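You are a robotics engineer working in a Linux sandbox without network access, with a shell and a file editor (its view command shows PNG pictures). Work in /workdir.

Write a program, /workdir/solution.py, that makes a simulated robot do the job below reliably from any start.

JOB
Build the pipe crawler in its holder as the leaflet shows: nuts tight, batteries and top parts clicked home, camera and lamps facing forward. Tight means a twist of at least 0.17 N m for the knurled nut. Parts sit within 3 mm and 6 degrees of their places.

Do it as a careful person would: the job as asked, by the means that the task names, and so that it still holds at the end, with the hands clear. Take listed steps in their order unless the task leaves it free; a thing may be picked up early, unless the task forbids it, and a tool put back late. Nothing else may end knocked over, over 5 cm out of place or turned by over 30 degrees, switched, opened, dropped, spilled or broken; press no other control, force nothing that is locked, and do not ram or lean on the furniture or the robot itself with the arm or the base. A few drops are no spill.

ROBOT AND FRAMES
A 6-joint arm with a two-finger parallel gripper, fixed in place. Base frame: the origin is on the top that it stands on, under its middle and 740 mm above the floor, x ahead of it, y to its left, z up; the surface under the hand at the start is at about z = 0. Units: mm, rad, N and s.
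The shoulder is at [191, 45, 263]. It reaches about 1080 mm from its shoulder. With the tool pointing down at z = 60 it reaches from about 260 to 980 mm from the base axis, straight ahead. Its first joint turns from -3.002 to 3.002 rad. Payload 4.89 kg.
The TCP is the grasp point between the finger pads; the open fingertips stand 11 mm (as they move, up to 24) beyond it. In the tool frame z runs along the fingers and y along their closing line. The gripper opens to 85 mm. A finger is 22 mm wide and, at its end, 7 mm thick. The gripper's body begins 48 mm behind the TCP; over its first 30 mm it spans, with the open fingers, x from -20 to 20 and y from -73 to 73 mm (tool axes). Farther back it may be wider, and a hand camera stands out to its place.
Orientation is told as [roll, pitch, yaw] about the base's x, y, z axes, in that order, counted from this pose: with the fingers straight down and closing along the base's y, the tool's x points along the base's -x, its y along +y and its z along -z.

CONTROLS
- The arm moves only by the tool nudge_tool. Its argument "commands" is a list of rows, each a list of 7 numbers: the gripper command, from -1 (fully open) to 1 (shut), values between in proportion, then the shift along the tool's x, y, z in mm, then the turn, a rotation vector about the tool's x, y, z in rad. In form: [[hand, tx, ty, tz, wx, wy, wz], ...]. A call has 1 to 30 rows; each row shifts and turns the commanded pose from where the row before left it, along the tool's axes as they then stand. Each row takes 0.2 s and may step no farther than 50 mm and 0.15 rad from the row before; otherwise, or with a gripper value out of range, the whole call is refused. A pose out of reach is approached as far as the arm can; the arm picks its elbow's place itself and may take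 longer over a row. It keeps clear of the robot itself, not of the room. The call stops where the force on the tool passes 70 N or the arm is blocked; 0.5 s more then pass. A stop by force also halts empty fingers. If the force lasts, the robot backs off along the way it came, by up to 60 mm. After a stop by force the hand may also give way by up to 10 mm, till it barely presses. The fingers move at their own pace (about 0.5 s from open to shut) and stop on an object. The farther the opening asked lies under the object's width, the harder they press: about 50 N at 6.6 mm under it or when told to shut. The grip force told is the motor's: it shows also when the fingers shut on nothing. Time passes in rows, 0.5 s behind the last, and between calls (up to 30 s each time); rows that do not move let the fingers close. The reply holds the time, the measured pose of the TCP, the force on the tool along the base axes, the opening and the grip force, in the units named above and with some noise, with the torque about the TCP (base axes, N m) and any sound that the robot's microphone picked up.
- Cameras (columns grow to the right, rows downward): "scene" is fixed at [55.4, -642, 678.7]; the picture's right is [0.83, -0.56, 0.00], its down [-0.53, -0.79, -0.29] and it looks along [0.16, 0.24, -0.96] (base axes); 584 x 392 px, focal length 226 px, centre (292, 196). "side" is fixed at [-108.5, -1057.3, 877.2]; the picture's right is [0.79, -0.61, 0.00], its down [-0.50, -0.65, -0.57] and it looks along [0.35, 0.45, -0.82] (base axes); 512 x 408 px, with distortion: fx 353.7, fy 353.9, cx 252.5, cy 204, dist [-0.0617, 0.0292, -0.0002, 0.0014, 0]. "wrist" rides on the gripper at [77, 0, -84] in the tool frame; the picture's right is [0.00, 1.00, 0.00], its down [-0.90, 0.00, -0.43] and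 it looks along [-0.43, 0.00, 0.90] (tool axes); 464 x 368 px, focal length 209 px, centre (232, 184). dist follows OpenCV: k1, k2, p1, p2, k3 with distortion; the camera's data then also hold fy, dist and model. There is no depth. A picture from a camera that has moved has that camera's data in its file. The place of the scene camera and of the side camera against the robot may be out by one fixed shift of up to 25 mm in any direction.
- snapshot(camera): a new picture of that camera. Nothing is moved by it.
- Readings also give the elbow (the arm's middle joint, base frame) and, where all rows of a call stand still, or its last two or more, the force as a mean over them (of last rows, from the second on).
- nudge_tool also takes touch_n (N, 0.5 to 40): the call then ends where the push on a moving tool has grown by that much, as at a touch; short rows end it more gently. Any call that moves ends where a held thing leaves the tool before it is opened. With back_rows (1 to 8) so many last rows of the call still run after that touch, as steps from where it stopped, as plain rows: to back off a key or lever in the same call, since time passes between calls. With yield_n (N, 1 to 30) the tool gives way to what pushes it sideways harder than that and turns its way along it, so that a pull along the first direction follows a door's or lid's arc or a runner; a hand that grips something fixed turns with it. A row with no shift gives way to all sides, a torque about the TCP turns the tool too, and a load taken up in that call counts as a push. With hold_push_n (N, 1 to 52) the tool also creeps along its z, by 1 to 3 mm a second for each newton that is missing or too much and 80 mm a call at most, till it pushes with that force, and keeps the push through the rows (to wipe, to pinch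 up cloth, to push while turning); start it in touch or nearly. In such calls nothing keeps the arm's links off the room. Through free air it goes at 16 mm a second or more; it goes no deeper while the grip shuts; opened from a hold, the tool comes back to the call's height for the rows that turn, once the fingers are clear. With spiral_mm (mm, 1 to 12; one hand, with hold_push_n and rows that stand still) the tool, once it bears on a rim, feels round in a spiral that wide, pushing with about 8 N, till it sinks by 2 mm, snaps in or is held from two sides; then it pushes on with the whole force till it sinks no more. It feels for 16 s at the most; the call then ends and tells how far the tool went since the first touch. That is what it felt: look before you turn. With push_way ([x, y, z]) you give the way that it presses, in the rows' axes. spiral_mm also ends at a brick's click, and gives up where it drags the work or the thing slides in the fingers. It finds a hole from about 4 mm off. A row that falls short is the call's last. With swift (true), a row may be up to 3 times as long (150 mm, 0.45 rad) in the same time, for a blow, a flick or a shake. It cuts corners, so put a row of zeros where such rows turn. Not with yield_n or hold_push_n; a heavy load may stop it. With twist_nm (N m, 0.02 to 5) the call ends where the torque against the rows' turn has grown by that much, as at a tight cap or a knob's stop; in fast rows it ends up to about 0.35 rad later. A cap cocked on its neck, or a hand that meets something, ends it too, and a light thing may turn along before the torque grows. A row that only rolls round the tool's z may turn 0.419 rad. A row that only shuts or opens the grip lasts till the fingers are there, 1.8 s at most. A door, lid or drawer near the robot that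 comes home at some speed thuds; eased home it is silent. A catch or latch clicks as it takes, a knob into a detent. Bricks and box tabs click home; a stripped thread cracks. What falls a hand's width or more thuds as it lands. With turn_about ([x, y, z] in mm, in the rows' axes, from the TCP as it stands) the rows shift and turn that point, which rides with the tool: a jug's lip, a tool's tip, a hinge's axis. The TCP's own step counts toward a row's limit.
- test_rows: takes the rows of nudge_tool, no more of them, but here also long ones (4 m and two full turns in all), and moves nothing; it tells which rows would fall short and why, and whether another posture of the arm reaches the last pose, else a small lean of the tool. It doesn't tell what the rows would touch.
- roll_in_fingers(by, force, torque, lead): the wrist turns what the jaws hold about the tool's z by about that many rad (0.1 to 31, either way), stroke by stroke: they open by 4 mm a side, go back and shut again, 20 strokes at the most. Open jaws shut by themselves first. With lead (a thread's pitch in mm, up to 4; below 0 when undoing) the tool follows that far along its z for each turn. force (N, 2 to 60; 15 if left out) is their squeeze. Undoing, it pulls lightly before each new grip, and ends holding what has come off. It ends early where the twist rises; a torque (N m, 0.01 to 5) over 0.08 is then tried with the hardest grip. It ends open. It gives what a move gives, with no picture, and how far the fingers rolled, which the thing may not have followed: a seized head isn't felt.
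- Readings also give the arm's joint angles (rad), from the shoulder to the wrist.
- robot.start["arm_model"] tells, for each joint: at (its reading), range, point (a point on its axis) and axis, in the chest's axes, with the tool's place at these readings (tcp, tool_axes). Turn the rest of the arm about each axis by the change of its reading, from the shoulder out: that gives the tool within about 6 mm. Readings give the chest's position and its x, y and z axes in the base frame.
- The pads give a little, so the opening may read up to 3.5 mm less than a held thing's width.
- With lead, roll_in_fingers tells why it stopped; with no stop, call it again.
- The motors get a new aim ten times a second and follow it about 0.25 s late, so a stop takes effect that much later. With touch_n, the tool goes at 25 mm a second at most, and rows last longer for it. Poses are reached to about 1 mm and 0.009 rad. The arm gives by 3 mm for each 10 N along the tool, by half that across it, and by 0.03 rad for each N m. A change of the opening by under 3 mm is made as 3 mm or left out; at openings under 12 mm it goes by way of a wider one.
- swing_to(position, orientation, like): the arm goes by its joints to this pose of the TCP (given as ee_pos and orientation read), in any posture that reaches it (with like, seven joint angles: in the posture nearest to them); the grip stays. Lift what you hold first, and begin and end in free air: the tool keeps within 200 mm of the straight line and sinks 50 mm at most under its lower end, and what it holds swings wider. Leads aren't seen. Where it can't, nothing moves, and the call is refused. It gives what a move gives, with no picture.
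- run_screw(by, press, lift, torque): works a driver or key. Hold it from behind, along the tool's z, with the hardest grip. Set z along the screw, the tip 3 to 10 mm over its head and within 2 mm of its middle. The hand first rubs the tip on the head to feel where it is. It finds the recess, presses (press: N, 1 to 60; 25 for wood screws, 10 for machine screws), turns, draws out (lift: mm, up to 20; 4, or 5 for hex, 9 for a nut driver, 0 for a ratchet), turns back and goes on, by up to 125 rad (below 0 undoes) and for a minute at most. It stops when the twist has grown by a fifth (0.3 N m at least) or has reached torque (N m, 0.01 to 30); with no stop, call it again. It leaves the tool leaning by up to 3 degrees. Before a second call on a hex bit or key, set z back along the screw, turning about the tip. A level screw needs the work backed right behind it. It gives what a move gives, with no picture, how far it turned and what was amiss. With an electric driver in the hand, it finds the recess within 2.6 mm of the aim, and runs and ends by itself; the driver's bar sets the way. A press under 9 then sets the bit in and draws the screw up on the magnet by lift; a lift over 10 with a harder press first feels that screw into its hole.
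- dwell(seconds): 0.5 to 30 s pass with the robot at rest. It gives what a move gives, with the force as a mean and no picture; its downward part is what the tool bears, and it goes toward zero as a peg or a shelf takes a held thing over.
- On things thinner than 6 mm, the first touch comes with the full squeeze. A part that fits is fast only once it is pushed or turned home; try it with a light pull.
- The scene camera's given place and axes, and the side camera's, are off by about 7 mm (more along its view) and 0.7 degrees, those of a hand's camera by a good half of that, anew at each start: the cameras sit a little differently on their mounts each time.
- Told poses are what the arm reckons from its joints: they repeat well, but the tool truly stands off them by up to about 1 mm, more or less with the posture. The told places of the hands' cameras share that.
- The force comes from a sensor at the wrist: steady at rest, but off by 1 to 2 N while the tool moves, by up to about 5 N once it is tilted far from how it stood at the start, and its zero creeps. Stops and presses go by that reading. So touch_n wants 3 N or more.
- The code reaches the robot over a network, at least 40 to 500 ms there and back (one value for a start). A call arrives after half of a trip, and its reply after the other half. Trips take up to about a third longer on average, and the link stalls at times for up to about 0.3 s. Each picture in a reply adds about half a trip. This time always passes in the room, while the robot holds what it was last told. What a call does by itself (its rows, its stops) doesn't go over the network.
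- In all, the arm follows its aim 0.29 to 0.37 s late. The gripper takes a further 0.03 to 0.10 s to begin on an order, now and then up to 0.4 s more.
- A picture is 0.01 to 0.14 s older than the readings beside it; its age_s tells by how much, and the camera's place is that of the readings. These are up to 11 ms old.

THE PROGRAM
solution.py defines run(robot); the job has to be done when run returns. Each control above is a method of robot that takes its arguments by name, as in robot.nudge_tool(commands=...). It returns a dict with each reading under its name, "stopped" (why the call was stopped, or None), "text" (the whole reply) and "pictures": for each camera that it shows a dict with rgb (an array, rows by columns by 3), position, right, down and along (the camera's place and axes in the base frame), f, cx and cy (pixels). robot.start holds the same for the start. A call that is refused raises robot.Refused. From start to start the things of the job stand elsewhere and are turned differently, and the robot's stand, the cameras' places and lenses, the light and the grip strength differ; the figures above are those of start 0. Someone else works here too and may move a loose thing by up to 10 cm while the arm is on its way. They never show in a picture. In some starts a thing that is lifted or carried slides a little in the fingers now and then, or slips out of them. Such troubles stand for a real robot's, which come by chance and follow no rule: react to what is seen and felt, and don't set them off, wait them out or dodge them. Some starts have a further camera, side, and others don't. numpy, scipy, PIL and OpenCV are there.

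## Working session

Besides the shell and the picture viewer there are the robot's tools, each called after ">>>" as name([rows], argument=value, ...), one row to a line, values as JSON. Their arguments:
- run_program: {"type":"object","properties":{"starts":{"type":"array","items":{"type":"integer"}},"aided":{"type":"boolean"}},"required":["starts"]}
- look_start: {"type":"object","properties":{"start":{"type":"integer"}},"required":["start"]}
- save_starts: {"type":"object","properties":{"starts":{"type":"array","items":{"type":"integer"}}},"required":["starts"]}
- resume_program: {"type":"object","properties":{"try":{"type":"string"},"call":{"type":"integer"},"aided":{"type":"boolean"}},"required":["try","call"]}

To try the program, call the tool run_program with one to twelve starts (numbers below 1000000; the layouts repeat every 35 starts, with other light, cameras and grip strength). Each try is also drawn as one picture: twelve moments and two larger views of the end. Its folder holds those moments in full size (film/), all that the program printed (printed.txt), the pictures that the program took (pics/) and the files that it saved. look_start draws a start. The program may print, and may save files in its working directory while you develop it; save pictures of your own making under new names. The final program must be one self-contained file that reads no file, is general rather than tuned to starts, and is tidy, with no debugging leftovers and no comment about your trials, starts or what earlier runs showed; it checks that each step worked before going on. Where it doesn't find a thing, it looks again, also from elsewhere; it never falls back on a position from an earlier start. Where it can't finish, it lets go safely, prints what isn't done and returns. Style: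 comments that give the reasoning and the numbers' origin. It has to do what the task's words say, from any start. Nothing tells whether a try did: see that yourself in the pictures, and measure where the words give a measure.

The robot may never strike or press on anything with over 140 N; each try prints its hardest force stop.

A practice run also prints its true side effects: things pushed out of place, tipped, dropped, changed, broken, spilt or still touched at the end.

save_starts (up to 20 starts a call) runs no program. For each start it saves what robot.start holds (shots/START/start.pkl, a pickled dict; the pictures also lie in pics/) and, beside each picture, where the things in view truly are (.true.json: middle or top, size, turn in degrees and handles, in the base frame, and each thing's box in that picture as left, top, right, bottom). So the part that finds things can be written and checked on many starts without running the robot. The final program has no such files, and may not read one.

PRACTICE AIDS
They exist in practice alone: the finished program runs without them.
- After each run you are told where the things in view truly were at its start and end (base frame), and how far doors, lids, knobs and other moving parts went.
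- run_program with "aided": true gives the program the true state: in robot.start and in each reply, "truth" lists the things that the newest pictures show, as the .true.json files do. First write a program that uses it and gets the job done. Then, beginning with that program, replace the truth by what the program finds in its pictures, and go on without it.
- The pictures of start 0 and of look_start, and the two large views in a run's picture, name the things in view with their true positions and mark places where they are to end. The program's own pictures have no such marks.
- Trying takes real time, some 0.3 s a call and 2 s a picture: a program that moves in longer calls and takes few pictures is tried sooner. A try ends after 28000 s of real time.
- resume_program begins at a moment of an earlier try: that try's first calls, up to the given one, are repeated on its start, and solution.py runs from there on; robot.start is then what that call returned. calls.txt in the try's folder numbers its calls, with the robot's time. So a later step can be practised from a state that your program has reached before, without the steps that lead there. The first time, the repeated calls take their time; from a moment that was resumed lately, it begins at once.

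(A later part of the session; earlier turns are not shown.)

```bash
cd /workdir/dev/src; cat 40_find* 55_hand*
```

```text
# ------------------------------------------------------------------------------- finding things

# A pixel's tone is the logarithm of its brightness, of red over green and of green over blue, each
# taken against the bench in the same picture: that cancels the light and the camera's colour cast.
# The ranges hold some 95 % of each material's pixels in sample pictures of the kit.
TONES = np.array([[1 / 3, 1, 0], [1 / 3, -1, 1], [1 / 3, 0, -1]], np.float32)
PALETTE = {BLACK: ((-9, -0.9), (-0.12, 0.16), (-0.32, 0.4)),
           METAL: ((-0.9, 9), (-0.1, 0.06), (-0.22, -0.02)),
           YELLOW: ((-0.95, 9), (0.05, 0.3), (0.33, 9)),
           ORANGE: ((-9, 9), (0.4, 0.72), (0.22, 0.9)),
           RED: ((-9, 9), (0.62, 9), (-0.25, 0.12)),
           GREEN: ((-1.5, 0), (-0.5, -0.2), (-0.14, 0.12)),
           BLUE: ((-9, -0.25), (-0.7, -0.12), (-9, -0.42)),
           PRINT: ((0, 9), (-0.35, -0.08), (-0.48, -0.22)),
           PAPER: ((-0.3, 9), (-0.09, 0.02), (-0.16, -0.06)),
           BENCH: ((-0.65, 0.35), (-0.035, 0.045), (-0.03, 0.04))}
BEIGE = np.array([0.075, 0.15])     # the bench's own two ratios; a colour cast shifts them by up to 0.07


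class ColourView(View):
    """A view that knows how well each pixel agrees with each colour, from 0 to 1."""

    def __init__(self, picture, work, error=np.eye(4), robot=(), things=()):
        super().__init__(picture, error, robot)
        self.layers = {}
        tones = np.log(cv2.GaussianBlur(self.rgb, (0, 0), 0.6) + 12) @ TONES    # 12 damps the grain in the dark
        tones -= self.bench_tone(tones, work, things)
        tones[..., 2] += 0.065 * np.clip(tones[..., 0], -0.8, 0.4)              # shade is a little yellower
        self.colours = np.zeros((len(PALETTE), *tones.shape[:2]), np.float32)
        for colour, ranges in PALETTE.items():
            low, high = np.array(ranges, np.float32).T
            blur = np.float32((0.2, 0.03, 0.03) if colour in (BENCH, PAPER) else (0.2, 0.07, 0.07))
            self.colours[colour] = np.exp(-(((tones - np.clip(tones, low, high)) / blur) ** 2).sum(-1))
        self.colours[:BENCH] *= 1 - self.colours[BENCH]
        self.colours[PAPER] = np.delete(self.colours, (METAL, BENCH), 0).max(0)  # with the kit printed on it
        self.strange = 1 - cv2.dilate(self.colours[BENCH], np.ones((5, 5)))      # colours bleed by 2 pixels

    def pixel_grid(self, step):
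        return np.mgrid[:self.size[1]:step, :self.size[0]:step][::-1].transpose(1, 2, 0)

    def bench_tone(self, tones, work, things):
        """The commonest beige among the pixels that may show the table round the work."""
        pixels, tones = self.pixel_grid(5).reshape(-1, 2), tones[::5, ::5].reshape(-1, 3)
        rays = self.rays(pixels)
        spots = self.eye - rays * self.eye[2] / np.minimum(rays[:, 2:], -0.01)
        weights = (np.exp(-((spots - work) ** 2).sum(1) / 400 ** 2 - ((tones[:, 1:] - BEIGE) ** 2).sum(1) / 0.1 ** 2)
                   * np.isinf(self.nearest(pixels, things)) * ramp(tones[:, 0], 3.7, 4.3) + 1e-12)
        counts, *bins = np.histogram2d(*tones[:, 1:].T, 60, np.c_[BEIGE - 0.15, BEIGE + 0.15], weights=weights)
        peak = np.unravel_index(cv2.GaussianBlur(counts, (0, 0), 3).argmax(), counts.shape)
        weights *= np.exp(-((tones[:, 1:] - (bins[0][peak[0]], bins[1][peak[1]])) ** 2).sum(1) / 0.03 ** 2) + 1e-12
        return np.average(tones, axis=0, weights=weights).astype(np.float32)

    def known(self, things):
        """The depth and colour of the robot and these things, at every second pixel."""
        grid = self.pixel_grid(2)
        depth, colour = np.full(grid.shape[:2], np.inf, np.float32), np.full(grid.shape[:2], -1)
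        for thing in [*self.robot, *things]:
            key = thing.shape, thing.pose.tobytes()
            if key not in self.layers:
                rays = self.rays(grid.reshape(-1, 2))
                near = np.flatnonzero(self.passes(rays, thing))
                layer = np.full((len(rays), 2), 1e6, np.float32)
                layer[near] = np.transpose(thing.hit(self.eye, rays[near]))
                layer[np.isinf(layer[:, 0])] = 1e6
                # One cell more all round takes in the blurred rim.
                layer = layer.reshape(grid.shape)
                layer = np.where(layer < 1e6, layer, cv2.erode(layer, np.ones((3, 3))))
                covered = np.nonzero(layer[..., 0] < 1e6)
                self.layers[key] = covered, *layer[covered].T
            covered, depths, colours = self.layers[key]
            colour[covered] = np.where(depths < depth[covered], colours, colour[covered])
            depth[covered] = np.minimum(depths, depth[covered])
        return depth, colour

    def tell(self, points, colours, known):
        """How well each point shows its colour, how strange it looks, and whether the picture can tell.

        It can't where a known thing hides the point, or lies behind it and may look the same.
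        """
        pixels = self.project(points)
        column, row = np.moveaxis(np.clip(pixels + 0.5, 0, self.size - 1).astype(int), -1, 0)
        depth, behind = self.depth(points), known[1][row // 2, column // 2]
        telling = (self.frames(pixels) & (depth > 20) & (depth < known[0][row // 2, column // 2])
                   & (behind != colours) & (behind != PAPER) & ((behind != METAL) | (colours != BLACK)))
        strange = self.strange[row, column] * (behind < 0)
        return self.colours[colours, row, column] * telling, strange * telling, telling

    def samples(self, thing, count=400):
        """Points all over the thing as it shows from here and in a ring round it, with its colours."""
        ahead = thing.middle - self.eye
        plane = frame(thing.pose[:3, np.abs(ahead @ thing.pose[:3, :3] / np.ptp(thing.shape.points, axis=0)).argmin()],
                      ahead, self.eye)
        corners = apply(inverse(plane) @ thing.pose, thing.shape.points)
        corners = corners[:, :2] / np.maximum(corners[:, 2:], 0.3 * np.linalg.norm(ahead))
        low, high = corners.min(0), corners.max(0)
        cell = np.sqrt((high - low).prod() / count)
        ring = round(np.sqrt(count) / 10)
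        grid = np.meshgrid(*[np.arange(a - (ring - 0.5) * cell, b + ring * cell, cell) for a, b in zip(low, high)], 1)
        rays = np.concatenate(grid, axis=-1) @ plane[:3, :3].T
        layer = np.transpose(thing.hit(self.eye, rays.reshape(-1, 3))).reshape(*rays.shape[:2], 2)
        inside = np.isfinite(layer[..., 0])
        layer = np.where(inside[..., None], layer, 1e6).astype(np.float32)
        for _ in range(ring):
            layer = np.where(layer < 1e6, layer, cv2.erode(layer, np.ones((3, 3))))
        used = layer[..., 0] < 1e6
        return self.eye + rays[used] * layer[used][:, :1], layer[used][:, 1].astype(int), inside[used]


Match = collections.namedtuple("Match", "score pose")
NO_MATCH, NO_SHIFT = Match(0.0, None), np.zeros((1, 3))
# A thing that is there scores 0.55 to 0.9, a look-alike under 0.5 as a rule, bare bench under 0.2.
FAINT, LIKELY, CERTAIN = 0.35, 0.52, 0.68
SCATTER = 0.04      # by how much one reading of the pictures has to beat a likelier one


def best_of(matches):
    return max(matches, key=lambda match: match.score, default=NO_MATCH)


def ranked(matches, least):
    return sorted((match for match in matches if match.score > least), key=lambda match: -match.score)


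def shifts_within(span, step, rising=False):
    """A level disc of shifts, or a ball."""
    steps = np.arange(-round(span / step), round(span / step) + 1) * step
    shifts = np.array(list(itertools.product(steps, steps, steps if rising else [0])))
    return shifts[np.linalg.norm(shifts, axis=1) < span + step / 2]


class Search:
    """Looks for shapes in some views, among the things that are already known."""

    def __init__(self, views, others, on_bench=True):
        self.views, self.others, self.on_bench = views, others, on_bench
        self.known = {view: view.known(others) for view in views}

    def likeness(self, thing, views, shifts=NO_SHIFT, count=400):
        """For each shift of the thing: how well its colours fill its outline, less how far they spill over.

        A rim that is neither bench nor a known thing counts as half a spill: that rules out the floor.
        The tenth of a view that the sums start from drags a mostly hidden thing down.
        """
        filled, seen, spilt, seen_round = np.array([[0], [0.1], [0.05], [0.1]]) * np.ones(len(shifts))
        for view in views:
            points, colours, inside = view.samples(thing, count)
            agrees, strange, telling = view.tell(points + shifts[:, None], colours, self.known[view])
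            filled += agrees[:, inside].mean(1)
            seen += telling[:, inside].mean(1)
            spilt += np.maximum(agrees, strange * self.on_bench / 2)[:, ~inside].mean(1)
            seen_round += telling[:, ~inside].mean(1)
        return filled / seen - spilt / seen_round

    def shown(self, thing, view, shifts=NO_SHIFT):
        """The share of the thing on which the view can tell."""
        points, colours, inside = view.samples(thing)
        return view.tell(points + shifts[:, None], colours, self.known[view])[2][:, inside].mean()

    def seeds(self, shape, around, reach, count, heights):
        """The points within reach of a place at which a patch of the shape's colour and size stands out most."""
        steps = np.arange(-reach - 3 * shape.radius, reach + 3 * shape.radius, shape.radius / 8)
        peaks = []
        for height in heights:
            points = np.concatenate(np.meshgrid(around[0] + steps, around[1] + steps, height), axis=-1)
            sums = np.zeros((*points.shape[:2], 2), np.float32)
            for view in self.views:
                agrees, _, telling = np.max([view.tell(points, colour, self.known[view])
                                             for colour in shape.main_colours], axis=0)
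                sums += np.dstack([agrees, telling]) * (300 / np.linalg.norm(points - view.eye, axis=-1))[..., None] ** 4
            narrow, wide = [cv2.GaussianBlur(sums, (0, 0), width) for width in (3, 8)]
            patch = narrow[..., 0] / (narrow[..., 1] + wide[..., 1] / 5 + 1e-3) - wide[..., 0] / (wide[..., 1] + 1e-3)
            tops = ((patch == cv2.dilate(patch, np.ones((9, 9)))) & (patch > 0.04)
                    & (np.linalg.norm(points[..., :2] - around[:2], axis=-1) < reach))
            peaks += zip(patch[tops], points[tops])
        seeds = []
        for _, point in sorted(peaks, key=lambda peak: -peak[0]):
            if len(seeds) < count and all(np.linalg.norm(point - seed) > shape.radius for seed in seeds):
                seeds.append(point)
        return seeds

    def best(self, shape, poses, span, step, slack=ON_TABLE, doubt=lambda pose: 0):
        """The Match that explains the views best, among these poses shifted by up to span."""
        if not self.views:
            return NO_MATCH
        coarse, fine = [shifts_within(*sizes, slack is ANYHOW) for sizes in ((span, step), (0.7 * step, step / 3))]
        first = Thing(shape, poses[0])
        away = {view: np.linalg.norm(first.middle - view.eye) for view in self.views}
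        merit = {view: self.shown(first, view, coarse) / away[view] for view in self.views}
        views = [view for view in sorted(merit, key=merit.get)[-3:] if merit[view] >= max(merit.values()) / 2]
        for shifts in (coarse, fine):
            scores = [self.likeness(Thing(shape, pose), views, shifts) - doubt(pose) for pose in poses]
            rough = ranked((Match(row.max(), shift(*shifts[row.argmax()]) @ pose)
                            for row, pose in zip(scores, poses)), -np.inf)
            poses = [match.pose for match in rough[:50]]
        reach = max(3, *[step / 2 * view.focal / away[view] for view in views])
        found, tried = [], []
        for score, pose in rough:
            if len(tried) < 12 and score > max(0.1, rough[0].score - 0.15) and all(
                    angle_between(pose, other) > 0.6 for other in tried):
                tried.append(pose)
                thing = Thing(shape, pose)
                share = fit(thing, views, slack, others=self.others, reaches=np.geomspace(reach, 1.5, 5))
                likeness = self.likeness(thing, views, count=1600)[0]
                if not any(thing.overlaps(other) for other in self.others if isinstance(other, Part)):
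                    found.append(Match((2 * likeness + share) / 3 - doubt(pose), thing.pose))
        return best_of(found)

    def upright(self, shape, around, reach, count):
        """Matches of a long thing that stands on the table and looks the same from both ends."""
        turns = [turn(yaw * DEG * Z) for yaw in range(0, 180, 9)]
        return [self.best(shape, [shift(*seed[:2]) @ turned for turned in turns], shape.radius / 2, shape.radius / 10)
                for seed in self.seeds(shape, around, reach, count, [1.2 * shape.middle[2]])]

    def at(self, kind, place):
        """The best Match of a part that rests on the table about this place, likeliest on its usual face."""
        poses = [shift(*place[:2]) @ turn(yaw * Z) @ kind.resting(up) for up in kind.ups for yaw in kind.yaws(up)]
        return self.best(kind.shape, poses, 0.8 * kind.shape.radius, kind.shape.radius / 6,
                         doubt=lambda pose: SCATTER / 2 * (pose[2, :3] @ kind.ups[0] < 0.9))

    def near(self, kind, around, reach, count):
        """Matches of a part on the table, at the likeliest places within reach of a point."""
        height = 1.3 * apply(kind.resting(kind.ups[0]), kind.shape.middle)[2]
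        return [self.at(kind, seed) for seed in self.seeds(kind.shape, around, reach, count, [height])]

    def anyhow(self, kind, around, reach):
        """The best Match of a part that may lean or lie on something. It takes views from several sides."""
        matches = []
        for seed in self.seeds(kind.shape, around, reach, 3, range(15, 130, 15)):
            poses = [shift(*seed) @ turned @ shift(*-kind.shape.middle) for turned in kind.attitudes]
            matches.append(self.best(kind.shape, poses, 0.6 * kind.shape.radius, kind.shape.radius / 5, ANYHOW))
        match = best_of(matches)
        return match if match.pose is None else match._replace(pose=kind.plainest(match.pose))


# --------------------------------------------------------------------------------------- moving

GIVE = np.array([0.15, 0.15, 0.3])      # mm for each N along the tool's axes, as given for the arm


def paced(poses, step=46.0):
    """One pose for each row, along the line through these poses, with a gentle start and end."""
    marks = np.cumsum([0] + [max(distance(a, b) / step, angle_between(a, b) / 0.14, 1e-9)
                             for a, b in zip(poses, poses[1:])])
    for count in itertools.count(1):
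        sizes = np.minimum(1, 0.4 * np.minimum(np.arange(count) + 1, count - np.arange(count)))
        if sizes.sum() >= marks[-1]:
            break
    places = np.interp(np.cumsum(sizes) / sizes.sum() * marks[-1], marks, np.arange(len(poses)))
    legs = np.minimum(places.astype(int), len(poses) - 2)
    return [blend(poses[leg], poses[leg + 1], place - leg) for leg, place in zip(legs, places)]


class Hand:
    """Moves the tool along poses, and keeps the newest readings."""

    def __init__(self, robot):
        self.robot = robot
        self.opening, self.aim = 85.0, None
        self.held = 0.0     # the gap at which the fingers took hold of what they carry
        self.snaps = 0      # how many catches have been heard
        self.read(robot.start)

    def read(self, reply):
        self.reply, self.gap, self.stopped = reply, reply["finger_gap"], reply["stopped"] or ""
        self.snaps += any(line.startswith("heard") and "snap" in line for line in reply["text"].splitlines())
        self.joints = np.delete(reply["joint angles"], 2)       # the third of the seven is idle
        self.pose = shift(*reply["ee_pos"])
        self.pose[:3, :3] = Rotation.from_euler("xyz", reply["orientation"]).as_matrix() * (-1, 1, -1)
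        # Rows count from the robot's aim, which it does not tell. What was last asked for and what
        # it reads are each within half a millimetre of that; their mean is nearer still.
        near = self.aim is not None and distance(self.aim, self.pose) < 1.5 and (
            angle_between(self.aim, self.pose) < 0.012)
        self.aim = blend(self.aim, self.pose, 0.5) if near else self.pose

    def call(self, control, **arguments):
        try:
            self.read(control(**arguments))
        except self.robot.Refused as refusal:
            self.aim = self.pose
            raise Setback(f"the robot refused: {refusal}") from refusal
        # The pads' give accounts for 3.5 mm at most.
        if self.held and (self.gap < self.held - 4 or "left the tool" in self.stopped):
            self.held = 0.0
            raise Setback("it slipped from the grip")

    def rows(self, poses, **options):
        """Runs one row for each pose; tells whether nothing stopped it."""
        for first in range(0, len(poses), 30):
            steps = [inverse(a) @ b for a, b in itertools.pairwise([self.aim, *poses[first:first + 30]])]
            self.aim = poses[first + len(steps) - 1]
            self.call(self.robot.nudge_tool, **options, commands=[
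                [1 - self.opening / 42.5, *step[:3, 3].tolist(), *turn_vector(step).tolist()] for step in steps])
            if self.stopped:
                return False
        return True

    def go(self, *poses, step=46.0):
        """Through free air. The still row at the end lets the arm catch up before a picture."""
        if not self.rows(paced([self.aim, *poses], step) + [poses[-1]]) or distance(self.pose, poses[-1]) > 8:
            raise Setback(f"the arm did not get there ({self.stopped})")

    def feel(self, *poses, force=8, step=5.0):
        """Slowly, ready to stop at a touch; tells whether it did."""
        return not self.rows(paced([self.aim, *poses], step), touch_n=force)

    def touch(self, pose):
        """As lightly as the sensor allows, and so slowly that the late stop adds only a few N."""
        return self.feel(pose, force=4, step=1.5)

    def grip(self, opening):
        self.held, self.opening = 0.0, float(np.clip(opening, 0, 85))
        self.rows([self.aim])

    def clasp(self):
        """Shuts the fingers; tells whether something is between them."""
        self.grip(0)
        self.held = self.gap * (self.gap > 4)
        return self.held > 0

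    def press(self, force, seconds=1.0, **options):
        """Pushes along the tool with this force, and eases off."""
        if self.rows([self.aim] * round(seconds / 0.2), hold_push_n=force, **options):
            # The robot's aim now lies beyond the tool by what the arm has given.
            self.aim = self.pose @ shift(*-GIVE * (self.reply["contact_force"] @ self.pose[:3, :3]))
            self.rows(paced([self.aim, self.pose], 10))

    def roll(self, **arguments):
        """Turns what is between the fingers, which open for each new stroke."""
        self.held = 0.0
        self.call(self.robot.roll_in_fingers, **arguments)

    def above(self, pose):
        return self.pose[2, 3] - pose[2, 3]

    def withdraw(self):
        self.go(*corridor(self.pose)[1::-1], step=25)
```

```bash
cd /workdir/dev/src; cat 50_plan*
```

```text
# ------------------------------------------------------------------------------------- planning

# The tool's pose in the part's frame; the gap on the part and before; how much wider a skew may leave it.
Grasp = collections.namedtuple("Grasp", "tool width opening play", defaults=(0,))
# The part's poses before and after; its seat in the hull's frame, if it goes there; whether it is
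# lodged there already and only has to go deeper; and whether it is raked along instead of lifted.
Move = collections.namedtuple("Move", "source grasp target seat lodged raked", defaults=(None, False, False))
NO_LOAD = np.zeros((0, 4))
STAND_OFF = 85      # from here the camera has the part in full view, and the hand is above the others
TIP_ROOM = 2.5      # between fingertip and table: twice what the arm's reckoning may be out
RAKE_STROKE = 130   # from the arm's farthest reach to where the hand can point straight down
OVERHANG = 230      # how far hand and wrist may stray from the work, into a room that is unknown


def corridor(pose):
    """The way in to a tool pose, from the stand-off; the last 15 mm go straight down."""
    return [shift(*STAND_OFF * unit(Z - pose[:3, 2])) @ pose, shift(z=15) @ pose, pose]


def load_balls(shape, grasp):
    return move_balls(inverse(grasp.tool), as_balls(lattice(box(*zip(shape.low, shape.high)), 14)))


def pad_contact(shape, tool, width):
    """The area in mm2 on which each pad bears; 0 if a wider bit of the shape is within 1 mm of them."""
    def inside(half_gap, spare):
        across, along = np.meshgrid(np.linspace(-10 - spare, 10 + spare, 11), np.linspace(-37, spare - 1, 19))
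        return [(shape.clearance(apply(tool, np.c_[across.ravel(), np.full(across.size, side * half_gap),
                                                   along.ravel() + fingertip(width)])) < 0).sum() for side in BOTH]

    return 0 if any(inside(width / 2 + 1.5, 2)) else 4 * min(inside(width / 2 - 0.9, 0))


def turns_needed(up):
    """How many quarter turns stand a part upright."""
    return int(round(1 - up[2]))


def strain(joints):
    """0 in a comfortable posture; more near the stand's pole, stretched, folded or twisted."""
    pan, _, elbow, _, bend, roll = joints
    return (3 * ramp(-pan, 1.5, 2) + 2 * ramp(elbow, 0.5, 0) + 3 * ramp(elbow, 2.35, 2.75)
            + ramp(abs(bend - np.pi / 2), 0.6, 1.3) + ramp(abs(roll), 1.5, 3) / 2)


def beyond(corners, points):
    """How far each point lies outside the polygon round these corners, seen from above."""
    sides = ConvexHull(np.array(corners)[:, :2], qhull_options="QJ").equations
    return (points[:, :2] @ sides[:, :2].T + sides[:, 2]).max(1)


def clearance(balls, things):
    """The least distance between the balls and the things, up to 40 mm."""
    least = 40.0
    for thing in things:
        away = np.linalg.norm(balls[:, :3] - thing.middle, axis=1) - balls[:, 3]
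        near = balls[away < thing.shape.radius + least]
        if len(near):
            least = min(least, (thing.clearance(near[:, :3]) - near[:, 3]).min())
    return least


class Planner:
    """Finds grasps, free spots and routes among the things on the table."""

    def __init__(self, arm, tool):
        self.arm = arm
        self.fixed = [Thing(STAND, np.eye(4))]
        self.crawler = Thing(HULL_IN_HOLDER)
        self.loose = []
        self.on_table = []          # points where the table is known to be
        self.visited = [arm.origin, tool[:3, 3], tool[:3, 3] + 20 * X, tool[:3, 3] + 20 * Y]
        self.clutter = LEAFLET.high[2]      # how high the things may be that haven't been seen
        self.barred = []            # tool poses that did not work out
        self.daring = False         # whether tight and skewed grasps count too

    def things(self, without=None):
        return [thing for thing in [*self.fixed, self.crawler, *self.loose]
                if thing is not without and thing.pose is not None]

    def room(self, joints, gap, load=NO_LOAD, without=None):
        """How near the robot and its load come to a thing, its bulk to the table or to itself."""
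        pose = self.arm.pose(joints)
        long_links, wrist = self.arm.balls(joints)
        body = move_balls(pose, BODY_BALLS)
        front = np.vstack([body, wrist])
        bulk = np.vstack([front, long_links[6:]])
        balls = np.vstack([bulk, move_balls(pose, np.vstack([finger_balls(round(gap)), load]))])
        return min(clearance(balls, self.things(without)), (bulk[:, 2] - bulk[:, 3]).min(),
                   (cdist(body[:, :3], long_links[:, :3]) - body[:, 3:] - long_links[:, 3]).min(),
                   OVERHANG - (beyond(self.on_table + self.visited, front) + front[:, 3]).max())

    def effort(self, pose):
        """The greatest strain on the way in to a tool pose; infinite where it can't be done."""
        joints = [self.arm.solve(step) for step in corridor(pose)[::2]]
        if any(q is None for q in joints) or any(
                distance(pose, other) < 15 and angle_between(pose, other) < 0.2 for other in self.barred):
            return np.inf
        return max(strain(q) for q in joints)

    def passable(self, part, pose, grasp, margin, load_margin):
        """Whether the hand gets to the part in this pose, and away with it, with room to spare."""
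        top, low, end = corridor(pose @ grasp.tool)
        load = load_balls(part.shape, grasp)
        hand = np.vstack([finger_balls(round(grasp.opening)), BODY_BALLS])
        for tool in (end, low, blend(low, top, 0.33), blend(low, top, 0.67), top):
            joints = self.arm.solve(tool)
            if (joints is None or self.room(joints, 85 if tool is top else grasp.opening, without=part) < margin
                    or clearance(move_balls(tool, hand), [Thing(part.shape, pose)]) < 0.8
                    or clearance(move_balls(tool, load), self.things(part)) < load_margin):
                return False
        return True

    def opened(self, part, pose, grasp):
        """The grasp with the widest opening that gets through, or None."""
        # The load is taken as a box, which may well reach into a close neighbour.
        overlap = min(0, clearance(move_balls(pose @ grasp.tool, load_balls(part.shape, grasp)), self.things(part)))
        for spare, margin in [(22, 6), (12, 6)] + [(8, 2)] * self.daring:
            wide = grasp._replace(opening=min(grasp.width + grasp.play + spare, 85))
            if self.passable(part, pose, wide, margin, overlap - 8):
                return wide
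        return None

    def seating(self, part, pose, seat):
        """The move that takes an upright part from above and straight to its seat, or None."""
        if pose[2, 2] < 0.97:
            return None
        kind, goal, options = part.kind, self.crawler.pose @ seat, []
        closing, tips, width = kind.hold
        for side in BOTH:
            grasp = Grasp(frame(side * closing, -Z, tips + fingertip(width) * Z), width, width + 7)
            sources, targets = [sorted((self.effort(at @ twin @ grasp.tool), k) for k, twin
                                       in enumerate(kind.twins)) for at in (pose, goal)]
            options += [(first + second, grasp, pose @ kind.twins[i], goal @ kind.twins[j])
                        for first, i in sources for second, j in targets[:2] if first + second < np.inf]
        for _, grasp, source, target in sorted(options, key=lambda option: option[0]):
            if self.room(self.arm.solve(target @ grasp.tool), grasp.opening, without=part) > 0.5:
                if kind.lodged(pose, goal):
                    return Move(shift(z=max(pose[2, 3] - goal[2, 3], 0)) @ target, grasp, target, seat, True)
                wide = self.opened(part, source, grasp)
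                if wide:
                    return Move(source, wide, target, seat)
        return None

    def grasps(self, part, pose, new_up=None):
        """Grasps to lift the part by and set it down as it lies, or with new_up on top; best first.

        The tool leans about the line along which the pads close, so the part can be tipped by the
        difference between the lean at which it is taken and that at which it is left.
        """
        up, options = pose[2, :3], []
        skews = np.arange(-3, 4) * 11 * DEG if self.daring and new_up is None else (0,)
        new_up = part.kind.settled(pose) if new_up is None else new_up
        for rank, (closing, middle, width) in enumerate(part.kind.grips):
            if abs(closing @ up) > (0.8 if self.daring else 0.4) or abs(closing @ new_up) > 0.25:
                continue
            corners = np.vstack([*finger_solids(width), *finger_solids(min(width + 22 + 12 * self.daring, 85))])
            for side, lean, skew in itertools.product(BOTH, np.arange(-70, 71, 7) * DEG, skews):
                line = apply(turn(skew * up), closing)
                top = unit(up - line * (line @ up))
                back = np.cos(lean) * top + np.sin(lean) * np.cross(line, top)
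                if min(back @ up, back @ new_up) < np.cos(71 * DEG):
                    continue
                # The pads reach half their width past the middle, unless the table is in the way.
                tool = frame(side * line, -back, middle) @ shift(z=11 - fingertip(width))
                for way in (up, new_up):
                    lowest = (apply(tool, corners) @ way).min() - (part.shape.points @ way).min()
                    tool = shift(*unit(way - line * (line @ way)) * max(0, TIP_ROOM - lowest)) @ tool
                area = pad_contact(part.shape, tool, width) if skew == 0 else 50
                if area >= 30:
                    cost = self.effort(pose @ tool) + 0.15 * rank + 5 * abs(skew) + 40 / area - back @ (up + new_up)
                    options.append((cost, Grasp(tool, width, 85, 20 * abs(skew))))
        for cost, grasp in sorted(options, key=lambda option: option[0]):
            grasp = cost < np.inf and self.opened(part, pose, grasp)
            if grasp:
                yield grasp

    def spots(self, part, pose):
        """A few roomy places on the table, in easy reach and near the way to the crawler."""
        polar = np.array(list(itertools.product(np.arange(400, 781, 25), np.arange(-1.7, 2.6, 0.04))))
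        points = self.arm.origin * (1, 1, 0) + 30 * Z + polar[:, :1] * np.c_[
            np.cos(polar[:, 1]), np.sin(polar[:, 1]), np.zeros(len(polar))]
        points = points[beyond(self.on_table, points) < -10]
        others = [*self.things(part), Thing(FINISHED, self.crawler.pose)]
        free = np.min([thing.clearance(points) for thing in others], axis=0) - part.shape.radius / 3
        cost = cdist(points, [pose[:3, 3], self.crawler.middle]).sum(1) - 6 * np.minimum(free, 70 + part.shape.radius)
        chosen = []
        for k in np.argsort(cost):
            if len(chosen) < 8 and free[k] > 30 and all(np.linalg.norm(points[k] - p) > 70 for p in chosen):
                chosen.append(points[k])
        return [shift(x, y) for x, y, _ in chosen]

    def landings(self, part, pose, grasp, up):
        """Moves that leave the part, held by this grasp, on a free spot with this side up; best first."""
        targets = [(0.3 * rank, spot @ turn(yaw * DEG * Z) @ part.kind.resting(up))
                   for rank, spot in enumerate(self.spots(part, pose)) for yaw in range(0, 360, 30)]
        costs = [cost + self.effort(target @ grasp.tool) + 0.1 * angle_between(target, pose) for cost, target in targets]
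        for k in np.argsort(costs):
            if costs[k] < np.inf and self.passable(part, targets[k][1], grasp, margin=10, load_margin=20):
                yield Move(pose, grasp, targets[k][1])

    def transfers(self, part, pose, new_up=None):
        """Moves that leave the part on a free spot, as it lies or with new_up on top; best first."""
        up = part.kind.settled(pose) if new_up is None else new_up
        for grasp in itertools.islice(self.grasps(part, pose, new_up), 6):
            yield from itertools.islice(self.landings(part, pose, grasp, up), 6)

    def rakings(self, part):
        """Moves that draw a part along the table, toward the robot first.

        The shut fingertips go down behind it, or only behind its top: the cover's peg is 7 mm high.
        """
        fingers, pose = finger_balls(0), part.pose
        inward, top = unit((self.arm.origin - part.middle) * (1, 1, 0)), apply(pose, part.shape.points)[:, 2].max()
        for yaw, aside, level, lean in itertools.product(sorted(range(-160, 181, 20), key=abs), (0, -0.65, 0.65),
                                                         (TIP_ROOM, top + TIP_ROOM - PEG), (0, 30, 45)):
            way = apply(turn(yaw * DEG * Z), inward)
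            across = np.cross(way, Z)
            tool = (shift(*part.middle[:2], level) @ shift(*aside * part.shape.radius * across)
                    @ turn(-lean * DEG * across) @ frame(across, -Z, np.zeros(3)) @ shift(-11, 0, -fingertip(0)))
            if clearance(move_balls(tool, fingers), [part]) > 0 or self.effort(tool) == np.inf:
                continue
            while clearance(move_balls(shift(*2 * way) @ tool, fingers), [part]) < TIP_ROOM - 0.1:
                tool = shift(*-way) @ tool
            grasp = Grasp(inverse(pose) @ tool, 0, 0)
            lane = [shift(*stroke * way) @ pose for stroke in np.linspace(0, RAKE_STROKE, 5)]
            spare = min(10, clearance(move_balls(tool, load_balls(part.shape, grasp)), self.things(part)) - 1)
            if (self.effort(tool) < np.inf and beyond([self.arm.origin, *self.on_table], lane[-1][None, :3, 3]) < 20
                    and all(self.passable(part, place, grasp, 6, spare) for place in lane)):
                yield Move(pose, grasp, lane[-1], raked=True)

    def first_move(self, part, pose, seat, moves):
        """The first of this many moves that bring the part from this pose to its seat, or None."""
        if moves == 1:
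            return self.seating(part, pose, seat)
        needed = turns_needed(part.kind.settled(pose))
        ups = [up for up in part.kind.ups if turns_needed(up) == needed - 1] + [None] * (moves > needed + 1)
        return next((move for up in ups for move in self.transfers(part, pose, up)
                     if self.first_move(part, move.target, seat, moves - 1)), None)

    def next_move(self, part, seat):
        """The part's next move toward its seat: with room to spare, after raking if need be; else daring."""
        def from_pose(pose):
            least = turns_needed(part.kind.settled(pose)) + 1
            return self.first_move(part, pose, seat, least) or self.first_move(part, pose, seat, least + 1)

        self.daring = False
        move = from_pose(part.pose)
        if move is None and apply(part.pose, part.shape.points)[:, 2].min() < 2:
            move = next((move for move in itertools.islice(self.rakings(part), 8) if from_pose(move.target)), None)
        if move is None:
            self.daring = True
            move = from_pose(part.pose)
        return move

    def move_aside(self, part):
        """A move that takes the part to a free spot, or None."""
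        for self.daring in (False, True):
            for move in self.transfers(part, part.pose):
                return move
        return None

    def neighbours(self, part):
        """The loose parts that an open hand at this one may meet, the nearest first."""
        gaps = {other: other.clearance(part.middle[None])[0] - part.shape.radius
                for other in self.loose if other is not part and other.pose is not None}
        return [other for other in sorted(gaps, key=gaps.get) if gaps[other] < 73]

    def hemmed_in(self, part):
        """Whether the crawler, once it has its wheels, would leave the part no room to be taken."""
        built = Thing(FINISHED, self.crawler.pose)
        near = clearance(as_balls(apply(part.pose, part.shape.points)), [built])
        if not 8 < near < 40:
            return near <= 8
        self.daring, self.fixed = False, [*self.fixed, built]
        grasp = next(self.grasps(part, part.pose), None)
        self.fixed.pop()
        return grasp is None

    def viewpoint(self, point, away, facing=None):
        """A free tool pose that points at a place from so far away, or None.

        The camera is to be on the side that facing names, if any. It leans only to gain reach.
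        """
        outward = unit((point - self.arm.origin) * (1, 1, 0))
        options = []
        for lean, yaw in itertools.product((0, -15, 15, 30, 45), range(0, 360, 30)):
            pose = (shift(*point) @ turn(lean * DEG * np.cross(outward, Z)) @ turn(yaw * DEG * Z)
                    @ frame(np.cross(Z, outward), -Z, away * Z))
            joints = self.arm.solve(pose)
            if joints is not None and pose[2, 3] > self.clutter + 30:
                wish = -outward if facing is None else facing
                options.append((strain(joints) + abs(lean) / 20 - 2 * wish @ pose[:3, 0], pose, joints))
        return next((pose for _, pose, joints in sorted(options, key=lambda option: option[0])
                     if self.room(joints, 85) > 20), None)

    def route(self, start, goal, gap, load=NO_LOAD, without=None):
        """Tool poses from these joint angles to those: straight, else by way of a raised posture.

        Away from its ends a route keeps 25 mm from everything known, if it can, and as much above
        the clutter: that clears any loose part, also one that has been moved unseen.
        """
        hand = np.vstack([finger_balls(round(gap)), load])[:, :3]

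        def spare(joints):
            lowest = apply(self.arm.pose(joints), hand)[:, 2].min()
            return min(self.room(joints, gap, load, without), lowest - self.clutter)

        ends = [(self.arm.pose(joints), spare(joints)) for joints in (start, goal)]
        detours = [(0, 600), *itertools.product((0.12, 0.25, 0.45, 0.7, 1), (600, 430, 780))]
        for margin, swing, (share, radius) in itertools.product((25, 10), (0, 1), detours):
            raised = self.arm.solve(frame(Y, -Z, (self.arm.origin[0] + radius, 0, 400)))
            raised[0] = self.arm.polar(self.on_table[0] if self.on_table else self.visited[1])[1]
            vias = [start, *[q + share * (raised - q) * (swing, 1, 1, 1, 1, 0) for q in (start, goal)], goal]
            # A step of the path shifts the hand by 30 mm or so.
            path = np.vstack([np.linspace(a, b, int(np.abs((b - a) * (30, 25, 18, 12, 12, 5)).max()) + 2)
                              for a, b in zip(vias, vias[1:])])
            if all(spare(q) >= min(margin, *[least - 3 + margin / 125 * distance(self.arm.pose(q), end)
                                             for end, least in ends]) for q in path):
                return [self.arm.pose(q) for q in path]
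        raise Setback("no free route")
```

```bash
cd /workdir/dev/src; cat 58_look*
```

```text
# -------------------------------------------------------------------------------- looking round

# Places in the hull's frame, in a ring: from 230 mm above them the camera covers the work area twice.
RING = [(-135, 130), (-380, 130), (-380, -160), (-135, -160), (135, -160), (380, -160), (380, 130), (135, 130)]
PART_HEIGHT = 55    # of the antenna when it stands; only the wheels are a little higher


def calibrated(guess, views):
    """The share of the hull's outline that fits, its pose, and the camera's error on the hand.

    Each view shows the hull shifted by that error, which turns with the hand; so views from
    several sides tell the two apart. That gets the fit near enough to settle on the right edges.
    """
    guesses = [guess @ turn(yaw * DEG * Z) for yaw in range(-3, 4)]
    matches = [Search([view], []).best(HULL_IN_HOLDER, guesses, 21, 3, UPRIGHT) for view in views]
    seen = [(view, match.pose[:3, 3]) for view, match in zip(views, matches) if match.score > LIKELY]
    if len(seen) < 3:
        return 0.0, guess, np.eye(4)
    rates = np.vstack([np.c_[X, Y, -view.pose[:3, :3]] for view, _ in seen])
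    x, y, *error = np.linalg.lstsq(rates, np.concatenate([place for _, place in seen]), rcond=None)[0]
    for view in views:
        view.pose = view.pose @ shift(*error)
    hull = Thing(HULL, frame(best_of(matches).pose[:3, 1], Z, (x, y, 0)))
    share = fit(hull, views, reaches=(4, 3, 2, 1.5, 1.5), mounting=MOUNTING)
    return share, hull.pose, inverse(views[0].told) @ views[0].pose


class Lookout:
    """Takes the hand camera about, and keeps the planner's idea of the table up to date."""

    def __init__(self, robot):
        self.robot, self.hand, self.arm = robot, Hand(robot), Arm(robot.start)
        self.plan = Planner(self.arm, self.hand.pose)
        self.crawler = self.plan.crawler
        self.work = self.hand.pose[:3, 3] * (1, 1, 0)       # the middle of the work, as far as known
        self.camera_error = np.eye(4)

    def travel(self, pose, part=None, grasp=None):
        """Through free air, with the part in the fingers or else with them wide open."""
        goal = self.arm.solve(pose)
        if goal is None:
            raise Setback("out of reach")
        if part is None:
            self.hand.opening = 85
        load = NO_LOAD if part is None else load_balls(part.shape, grasp)
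        self.hand.go(*self.plan.route(self.hand.joints, goal, max(self.hand.gap, self.hand.opening), load, part), pose)

    def view(self, picture, error=np.eye(4)):
        robot = [Thing(gripper_shape(round(self.hand.gap)), self.hand.pose), Thing(STAND, np.eye(4))]
        return ColourView(picture, self.work, error, robot, self.plan.things())

    def look(self):
        return self.view(self.robot.snapshot(camera="wrist")["pictures"]["wrist"], self.camera_error)

    def look_from(self, poses):
        """The views from those of the tool poses that the hand can get to."""
        views = []
        for pose in poses:
            if pose is not None:
                with contextlib.suppress(Setback):
                    self.travel(pose)
                    views.append(self.look())
        return views

    def look_round(self, point, away, sides):
        """Views of a point from several sides, beginning with the one that the camera is on."""
        return self.look_from([self.plan.viewpoint(point, away, apply(turn(2 * np.pi * k / sides * Z), self.hand.pose[:3, 0]))
                               for k in range(sides)])

    def sweep(self, facing=None):
        """Views of the whole work area."""
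        return self.look_from(self.plan.viewpoint(apply(self.crawler.pose, np.array([x, y, 0])), 230, facing)
                              for x, y in RING)

    # ------------------------------------------------------------------------ the first survey

    def survey(self):
        self.find_hull()
        self.find_surroundings()
        self.calibrate()
        self.plan.visited += [apply(self.crawler.pose, np.array([x, y, 0])) for x, y in RING]
        self.plan.loose = [Part(kind) for kind, _ in STEPS]
        for facing in (None, unit(self.work)):
            if any(part.pose is None for part in self.plan.loose):
                self.name_parts(self.sweep(facing))
        self.plan.on_table += [part.middle for part in self.plan.loose if part.pose is not None]

    def find_hull(self):
        """The fixed camera suggests where the hull is, else the hand's; a look from above decides."""
        def overviews():
            yield self.view(self.robot.start["pictures"]["scene"])
            for way in (X, Y, -X, -Y):
                yield from self.look_from([self.plan.viewpoint(self.work + 80 * way, 400, -way)])

        for overview in overviews():
            guesses = ranked(Search([overview], []).upright(HULL_IN_HOLDER, self.work, 550, 6), FAINT)
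            self.hand.go(shift(z=max(0, self.plan.clutter + 75 - self.hand.pose[2, 3])) @ self.hand.pose)
            for guess in guesses[:2]:
                place = guess.pose[:3, 3]
                self.plan.visited.append(place)
                for view in self.look_from([self.plan.viewpoint(place, 340)]):
                    match = best_of(Search([view], []).upright(HULL_IN_HOLDER, place, 120, 2))
                    if match.score > LIKELY:
                        self.crawler.pose, self.work = match.pose, match.pose[:3, 3]
                        self.plan.on_table = list(apply(match.pose, np.vstack([np.zeros(3), box(250, 230, 0)])))
                        return
                self.plan.visited.pop()
        raise Impasse("the hull is nowhere to be seen")

    def find_surroundings(self):
        """The leaflet stands behind the work, and the crawler faces to its right as it does on the leaflet."""
        hull, views = self.crawler.pose, []
        places = [hull @ turn(half * np.pi * Z) @ shift(y=200) @ turn(yaw * DEG * Z)
                  for half in (0, 1) for yaw in range(-12, 13, 6)]
        for height in (self.plan.clutter + 70, self.plan.clutter + 150):
            # The camera sees 48 degrees to each side; leaning by 20 more takes in the leaflet's top.
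            views += self.look_from(hull @ shift(z=height) @ turn(side * lean * DEG * X) @ frame(side * Y, -Z, np.zeros(3))
                                    for side in BOTH for lean in (-20, 20))
            search = Search(views, self.plan.things(), on_bench=False)
            leaflet = best_of(search.best(LEAFLET, poses, 380, 20) for poses in (places[:5], places[5:]))
            if leaflet.score > LIKELY:
                break
        if leaflet.score < FAINT:
            raise Impasse("the leaflet is nowhere to be seen")
        if apply(inverse(hull), leaflet.pose[:3, 3])[1] < 0:
            self.crawler.pose = hull @ turn(np.pi * Z)
        self.plan.fixed.append(Thing(LEAFLET, leaflet.pose))
        bins = ranked(Search(views, self.plan.things(), on_bench=False).upright(BIN, self.work, 900, 2), FAINT)
        self.plan.fixed += [Thing(WALL, leaflet.pose), *[Thing(BIN, match.pose) for match in bins[:1]]]
        self.plan.clutter = PART_HEIGHT

    def calibrate(self):
        """Finds the hull's exact pose and the camera's true place on the hand together."""
        for away in (120, 160, 140):
            views = self.look_round(self.work + HULL_TOP * Z, away, 4)
            share, pose, error = calibrated(self.crawler.pose, views)
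            if share > 0.5:
                self.crawler.pose, self.camera_error = pose, error
                return
        raise Impasse("the hull can't be measured")

    def name_parts(self, views):
        """Shares out the matches, the clearest first: a motor's black side would also pass for a lamp.

        Two like parts that lie close show as one patch; the second shows once the first is known.
        """
        for _ in range(3):
            missing = collections.Counter(part.kind for part in self.plan.loose if part.pose is None)
            search = Search(views, self.plan.things())
            offers = [(match, kind) for kind, count in missing.items()
                      for match in ranked(search.near(kind, self.work, 650, count + 3), LIKELY)]
            for match, kind in sorted(offers, key=lambda offer: -offer[0].score):
                part = next((part for part in self.plan.loose if part.kind is kind and part.pose is None), None)
                if part and not any(Thing(kind.shape, match.pose).overlaps(thing) for thing in self.plan.things()):
                    part.pose = match.pose
            if not offers:
                return

    # ----------------------------------------------------------------------------- single parts

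    def locate(self, part, least):
        """Measures the part from where the hand is; tells whether it scores that much."""
        search = Search([self.look()], self.plan.things(part))
        expected, other = search.best(part.shape, [part.pose], 8, 2), search.at(part.kind, part.middle)
        match = other if other.score > max(LIKELY, expected.score + SCATTER) else expected
        if match.score < LIKELY:
            # Bright metal takes on the colours round it, but keeps its edges.
            outline = Thing(part.shape, part.pose)
            match = best_of([match, Match(fit(outline, search.views, others=search.others), outline.pose)])
        if match.score > least:
            part.pose = match.pose
        return match.score > least

    def study(self, part, place, reach):
        """The best Match about a place, from close by and from three sides."""
        search = Search(self.look_round(place, 70 + reach, 3), self.plan.things(part))
        match = best_of(search.near(part.kind, place, reach, 2))
        if match.score < CERTAIN:
            leaning = search.anyhow(part.kind, place, reach)
            match = leaning if leaning.score > match.score + 2 * SCATTER else match
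        return match

    def leads(self, part):
        """Places at which a lost part may be, each with a reach: ever farther from where it last was."""
        def likeliest(views, around, reach):
            search = Search(views, self.plan.things(part))
            seeds = search.seeds(part.shape, around, reach, 5, (part.shape.radius / 2, COVER_TOP))
            return [(seed, 60) for seed in sorted(seeds, key=lambda seed: -search.at(part.kind, seed).score)[:2]]

        if part.last_place is not None:
            yield from likeliest(self.look_round(part.last_place * (1, 1, 0), 230, 2), part.last_place, 260)
        for side in BOTH:
            yield apply(self.crawler.pose, np.array([side * STUD_X, 0, HULL_TOP])), 110
        for facing in (None, unit(self.work)):
            yield from likeliest(self.sweep(facing), self.work, 750)

    def find(self, part):
        """Looks for a part that is lost."""
        best = NO_MATCH
        for place, reach in self.leads(part):
            best = best_of([best, self.study(part, place, reach)])
            if best.score > LIKELY:
                break
        if best.score < FAINT:
            raise Impasse(f"the {part.kind.name} is nowhere to be seen")
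        part.pose = best.pose
```

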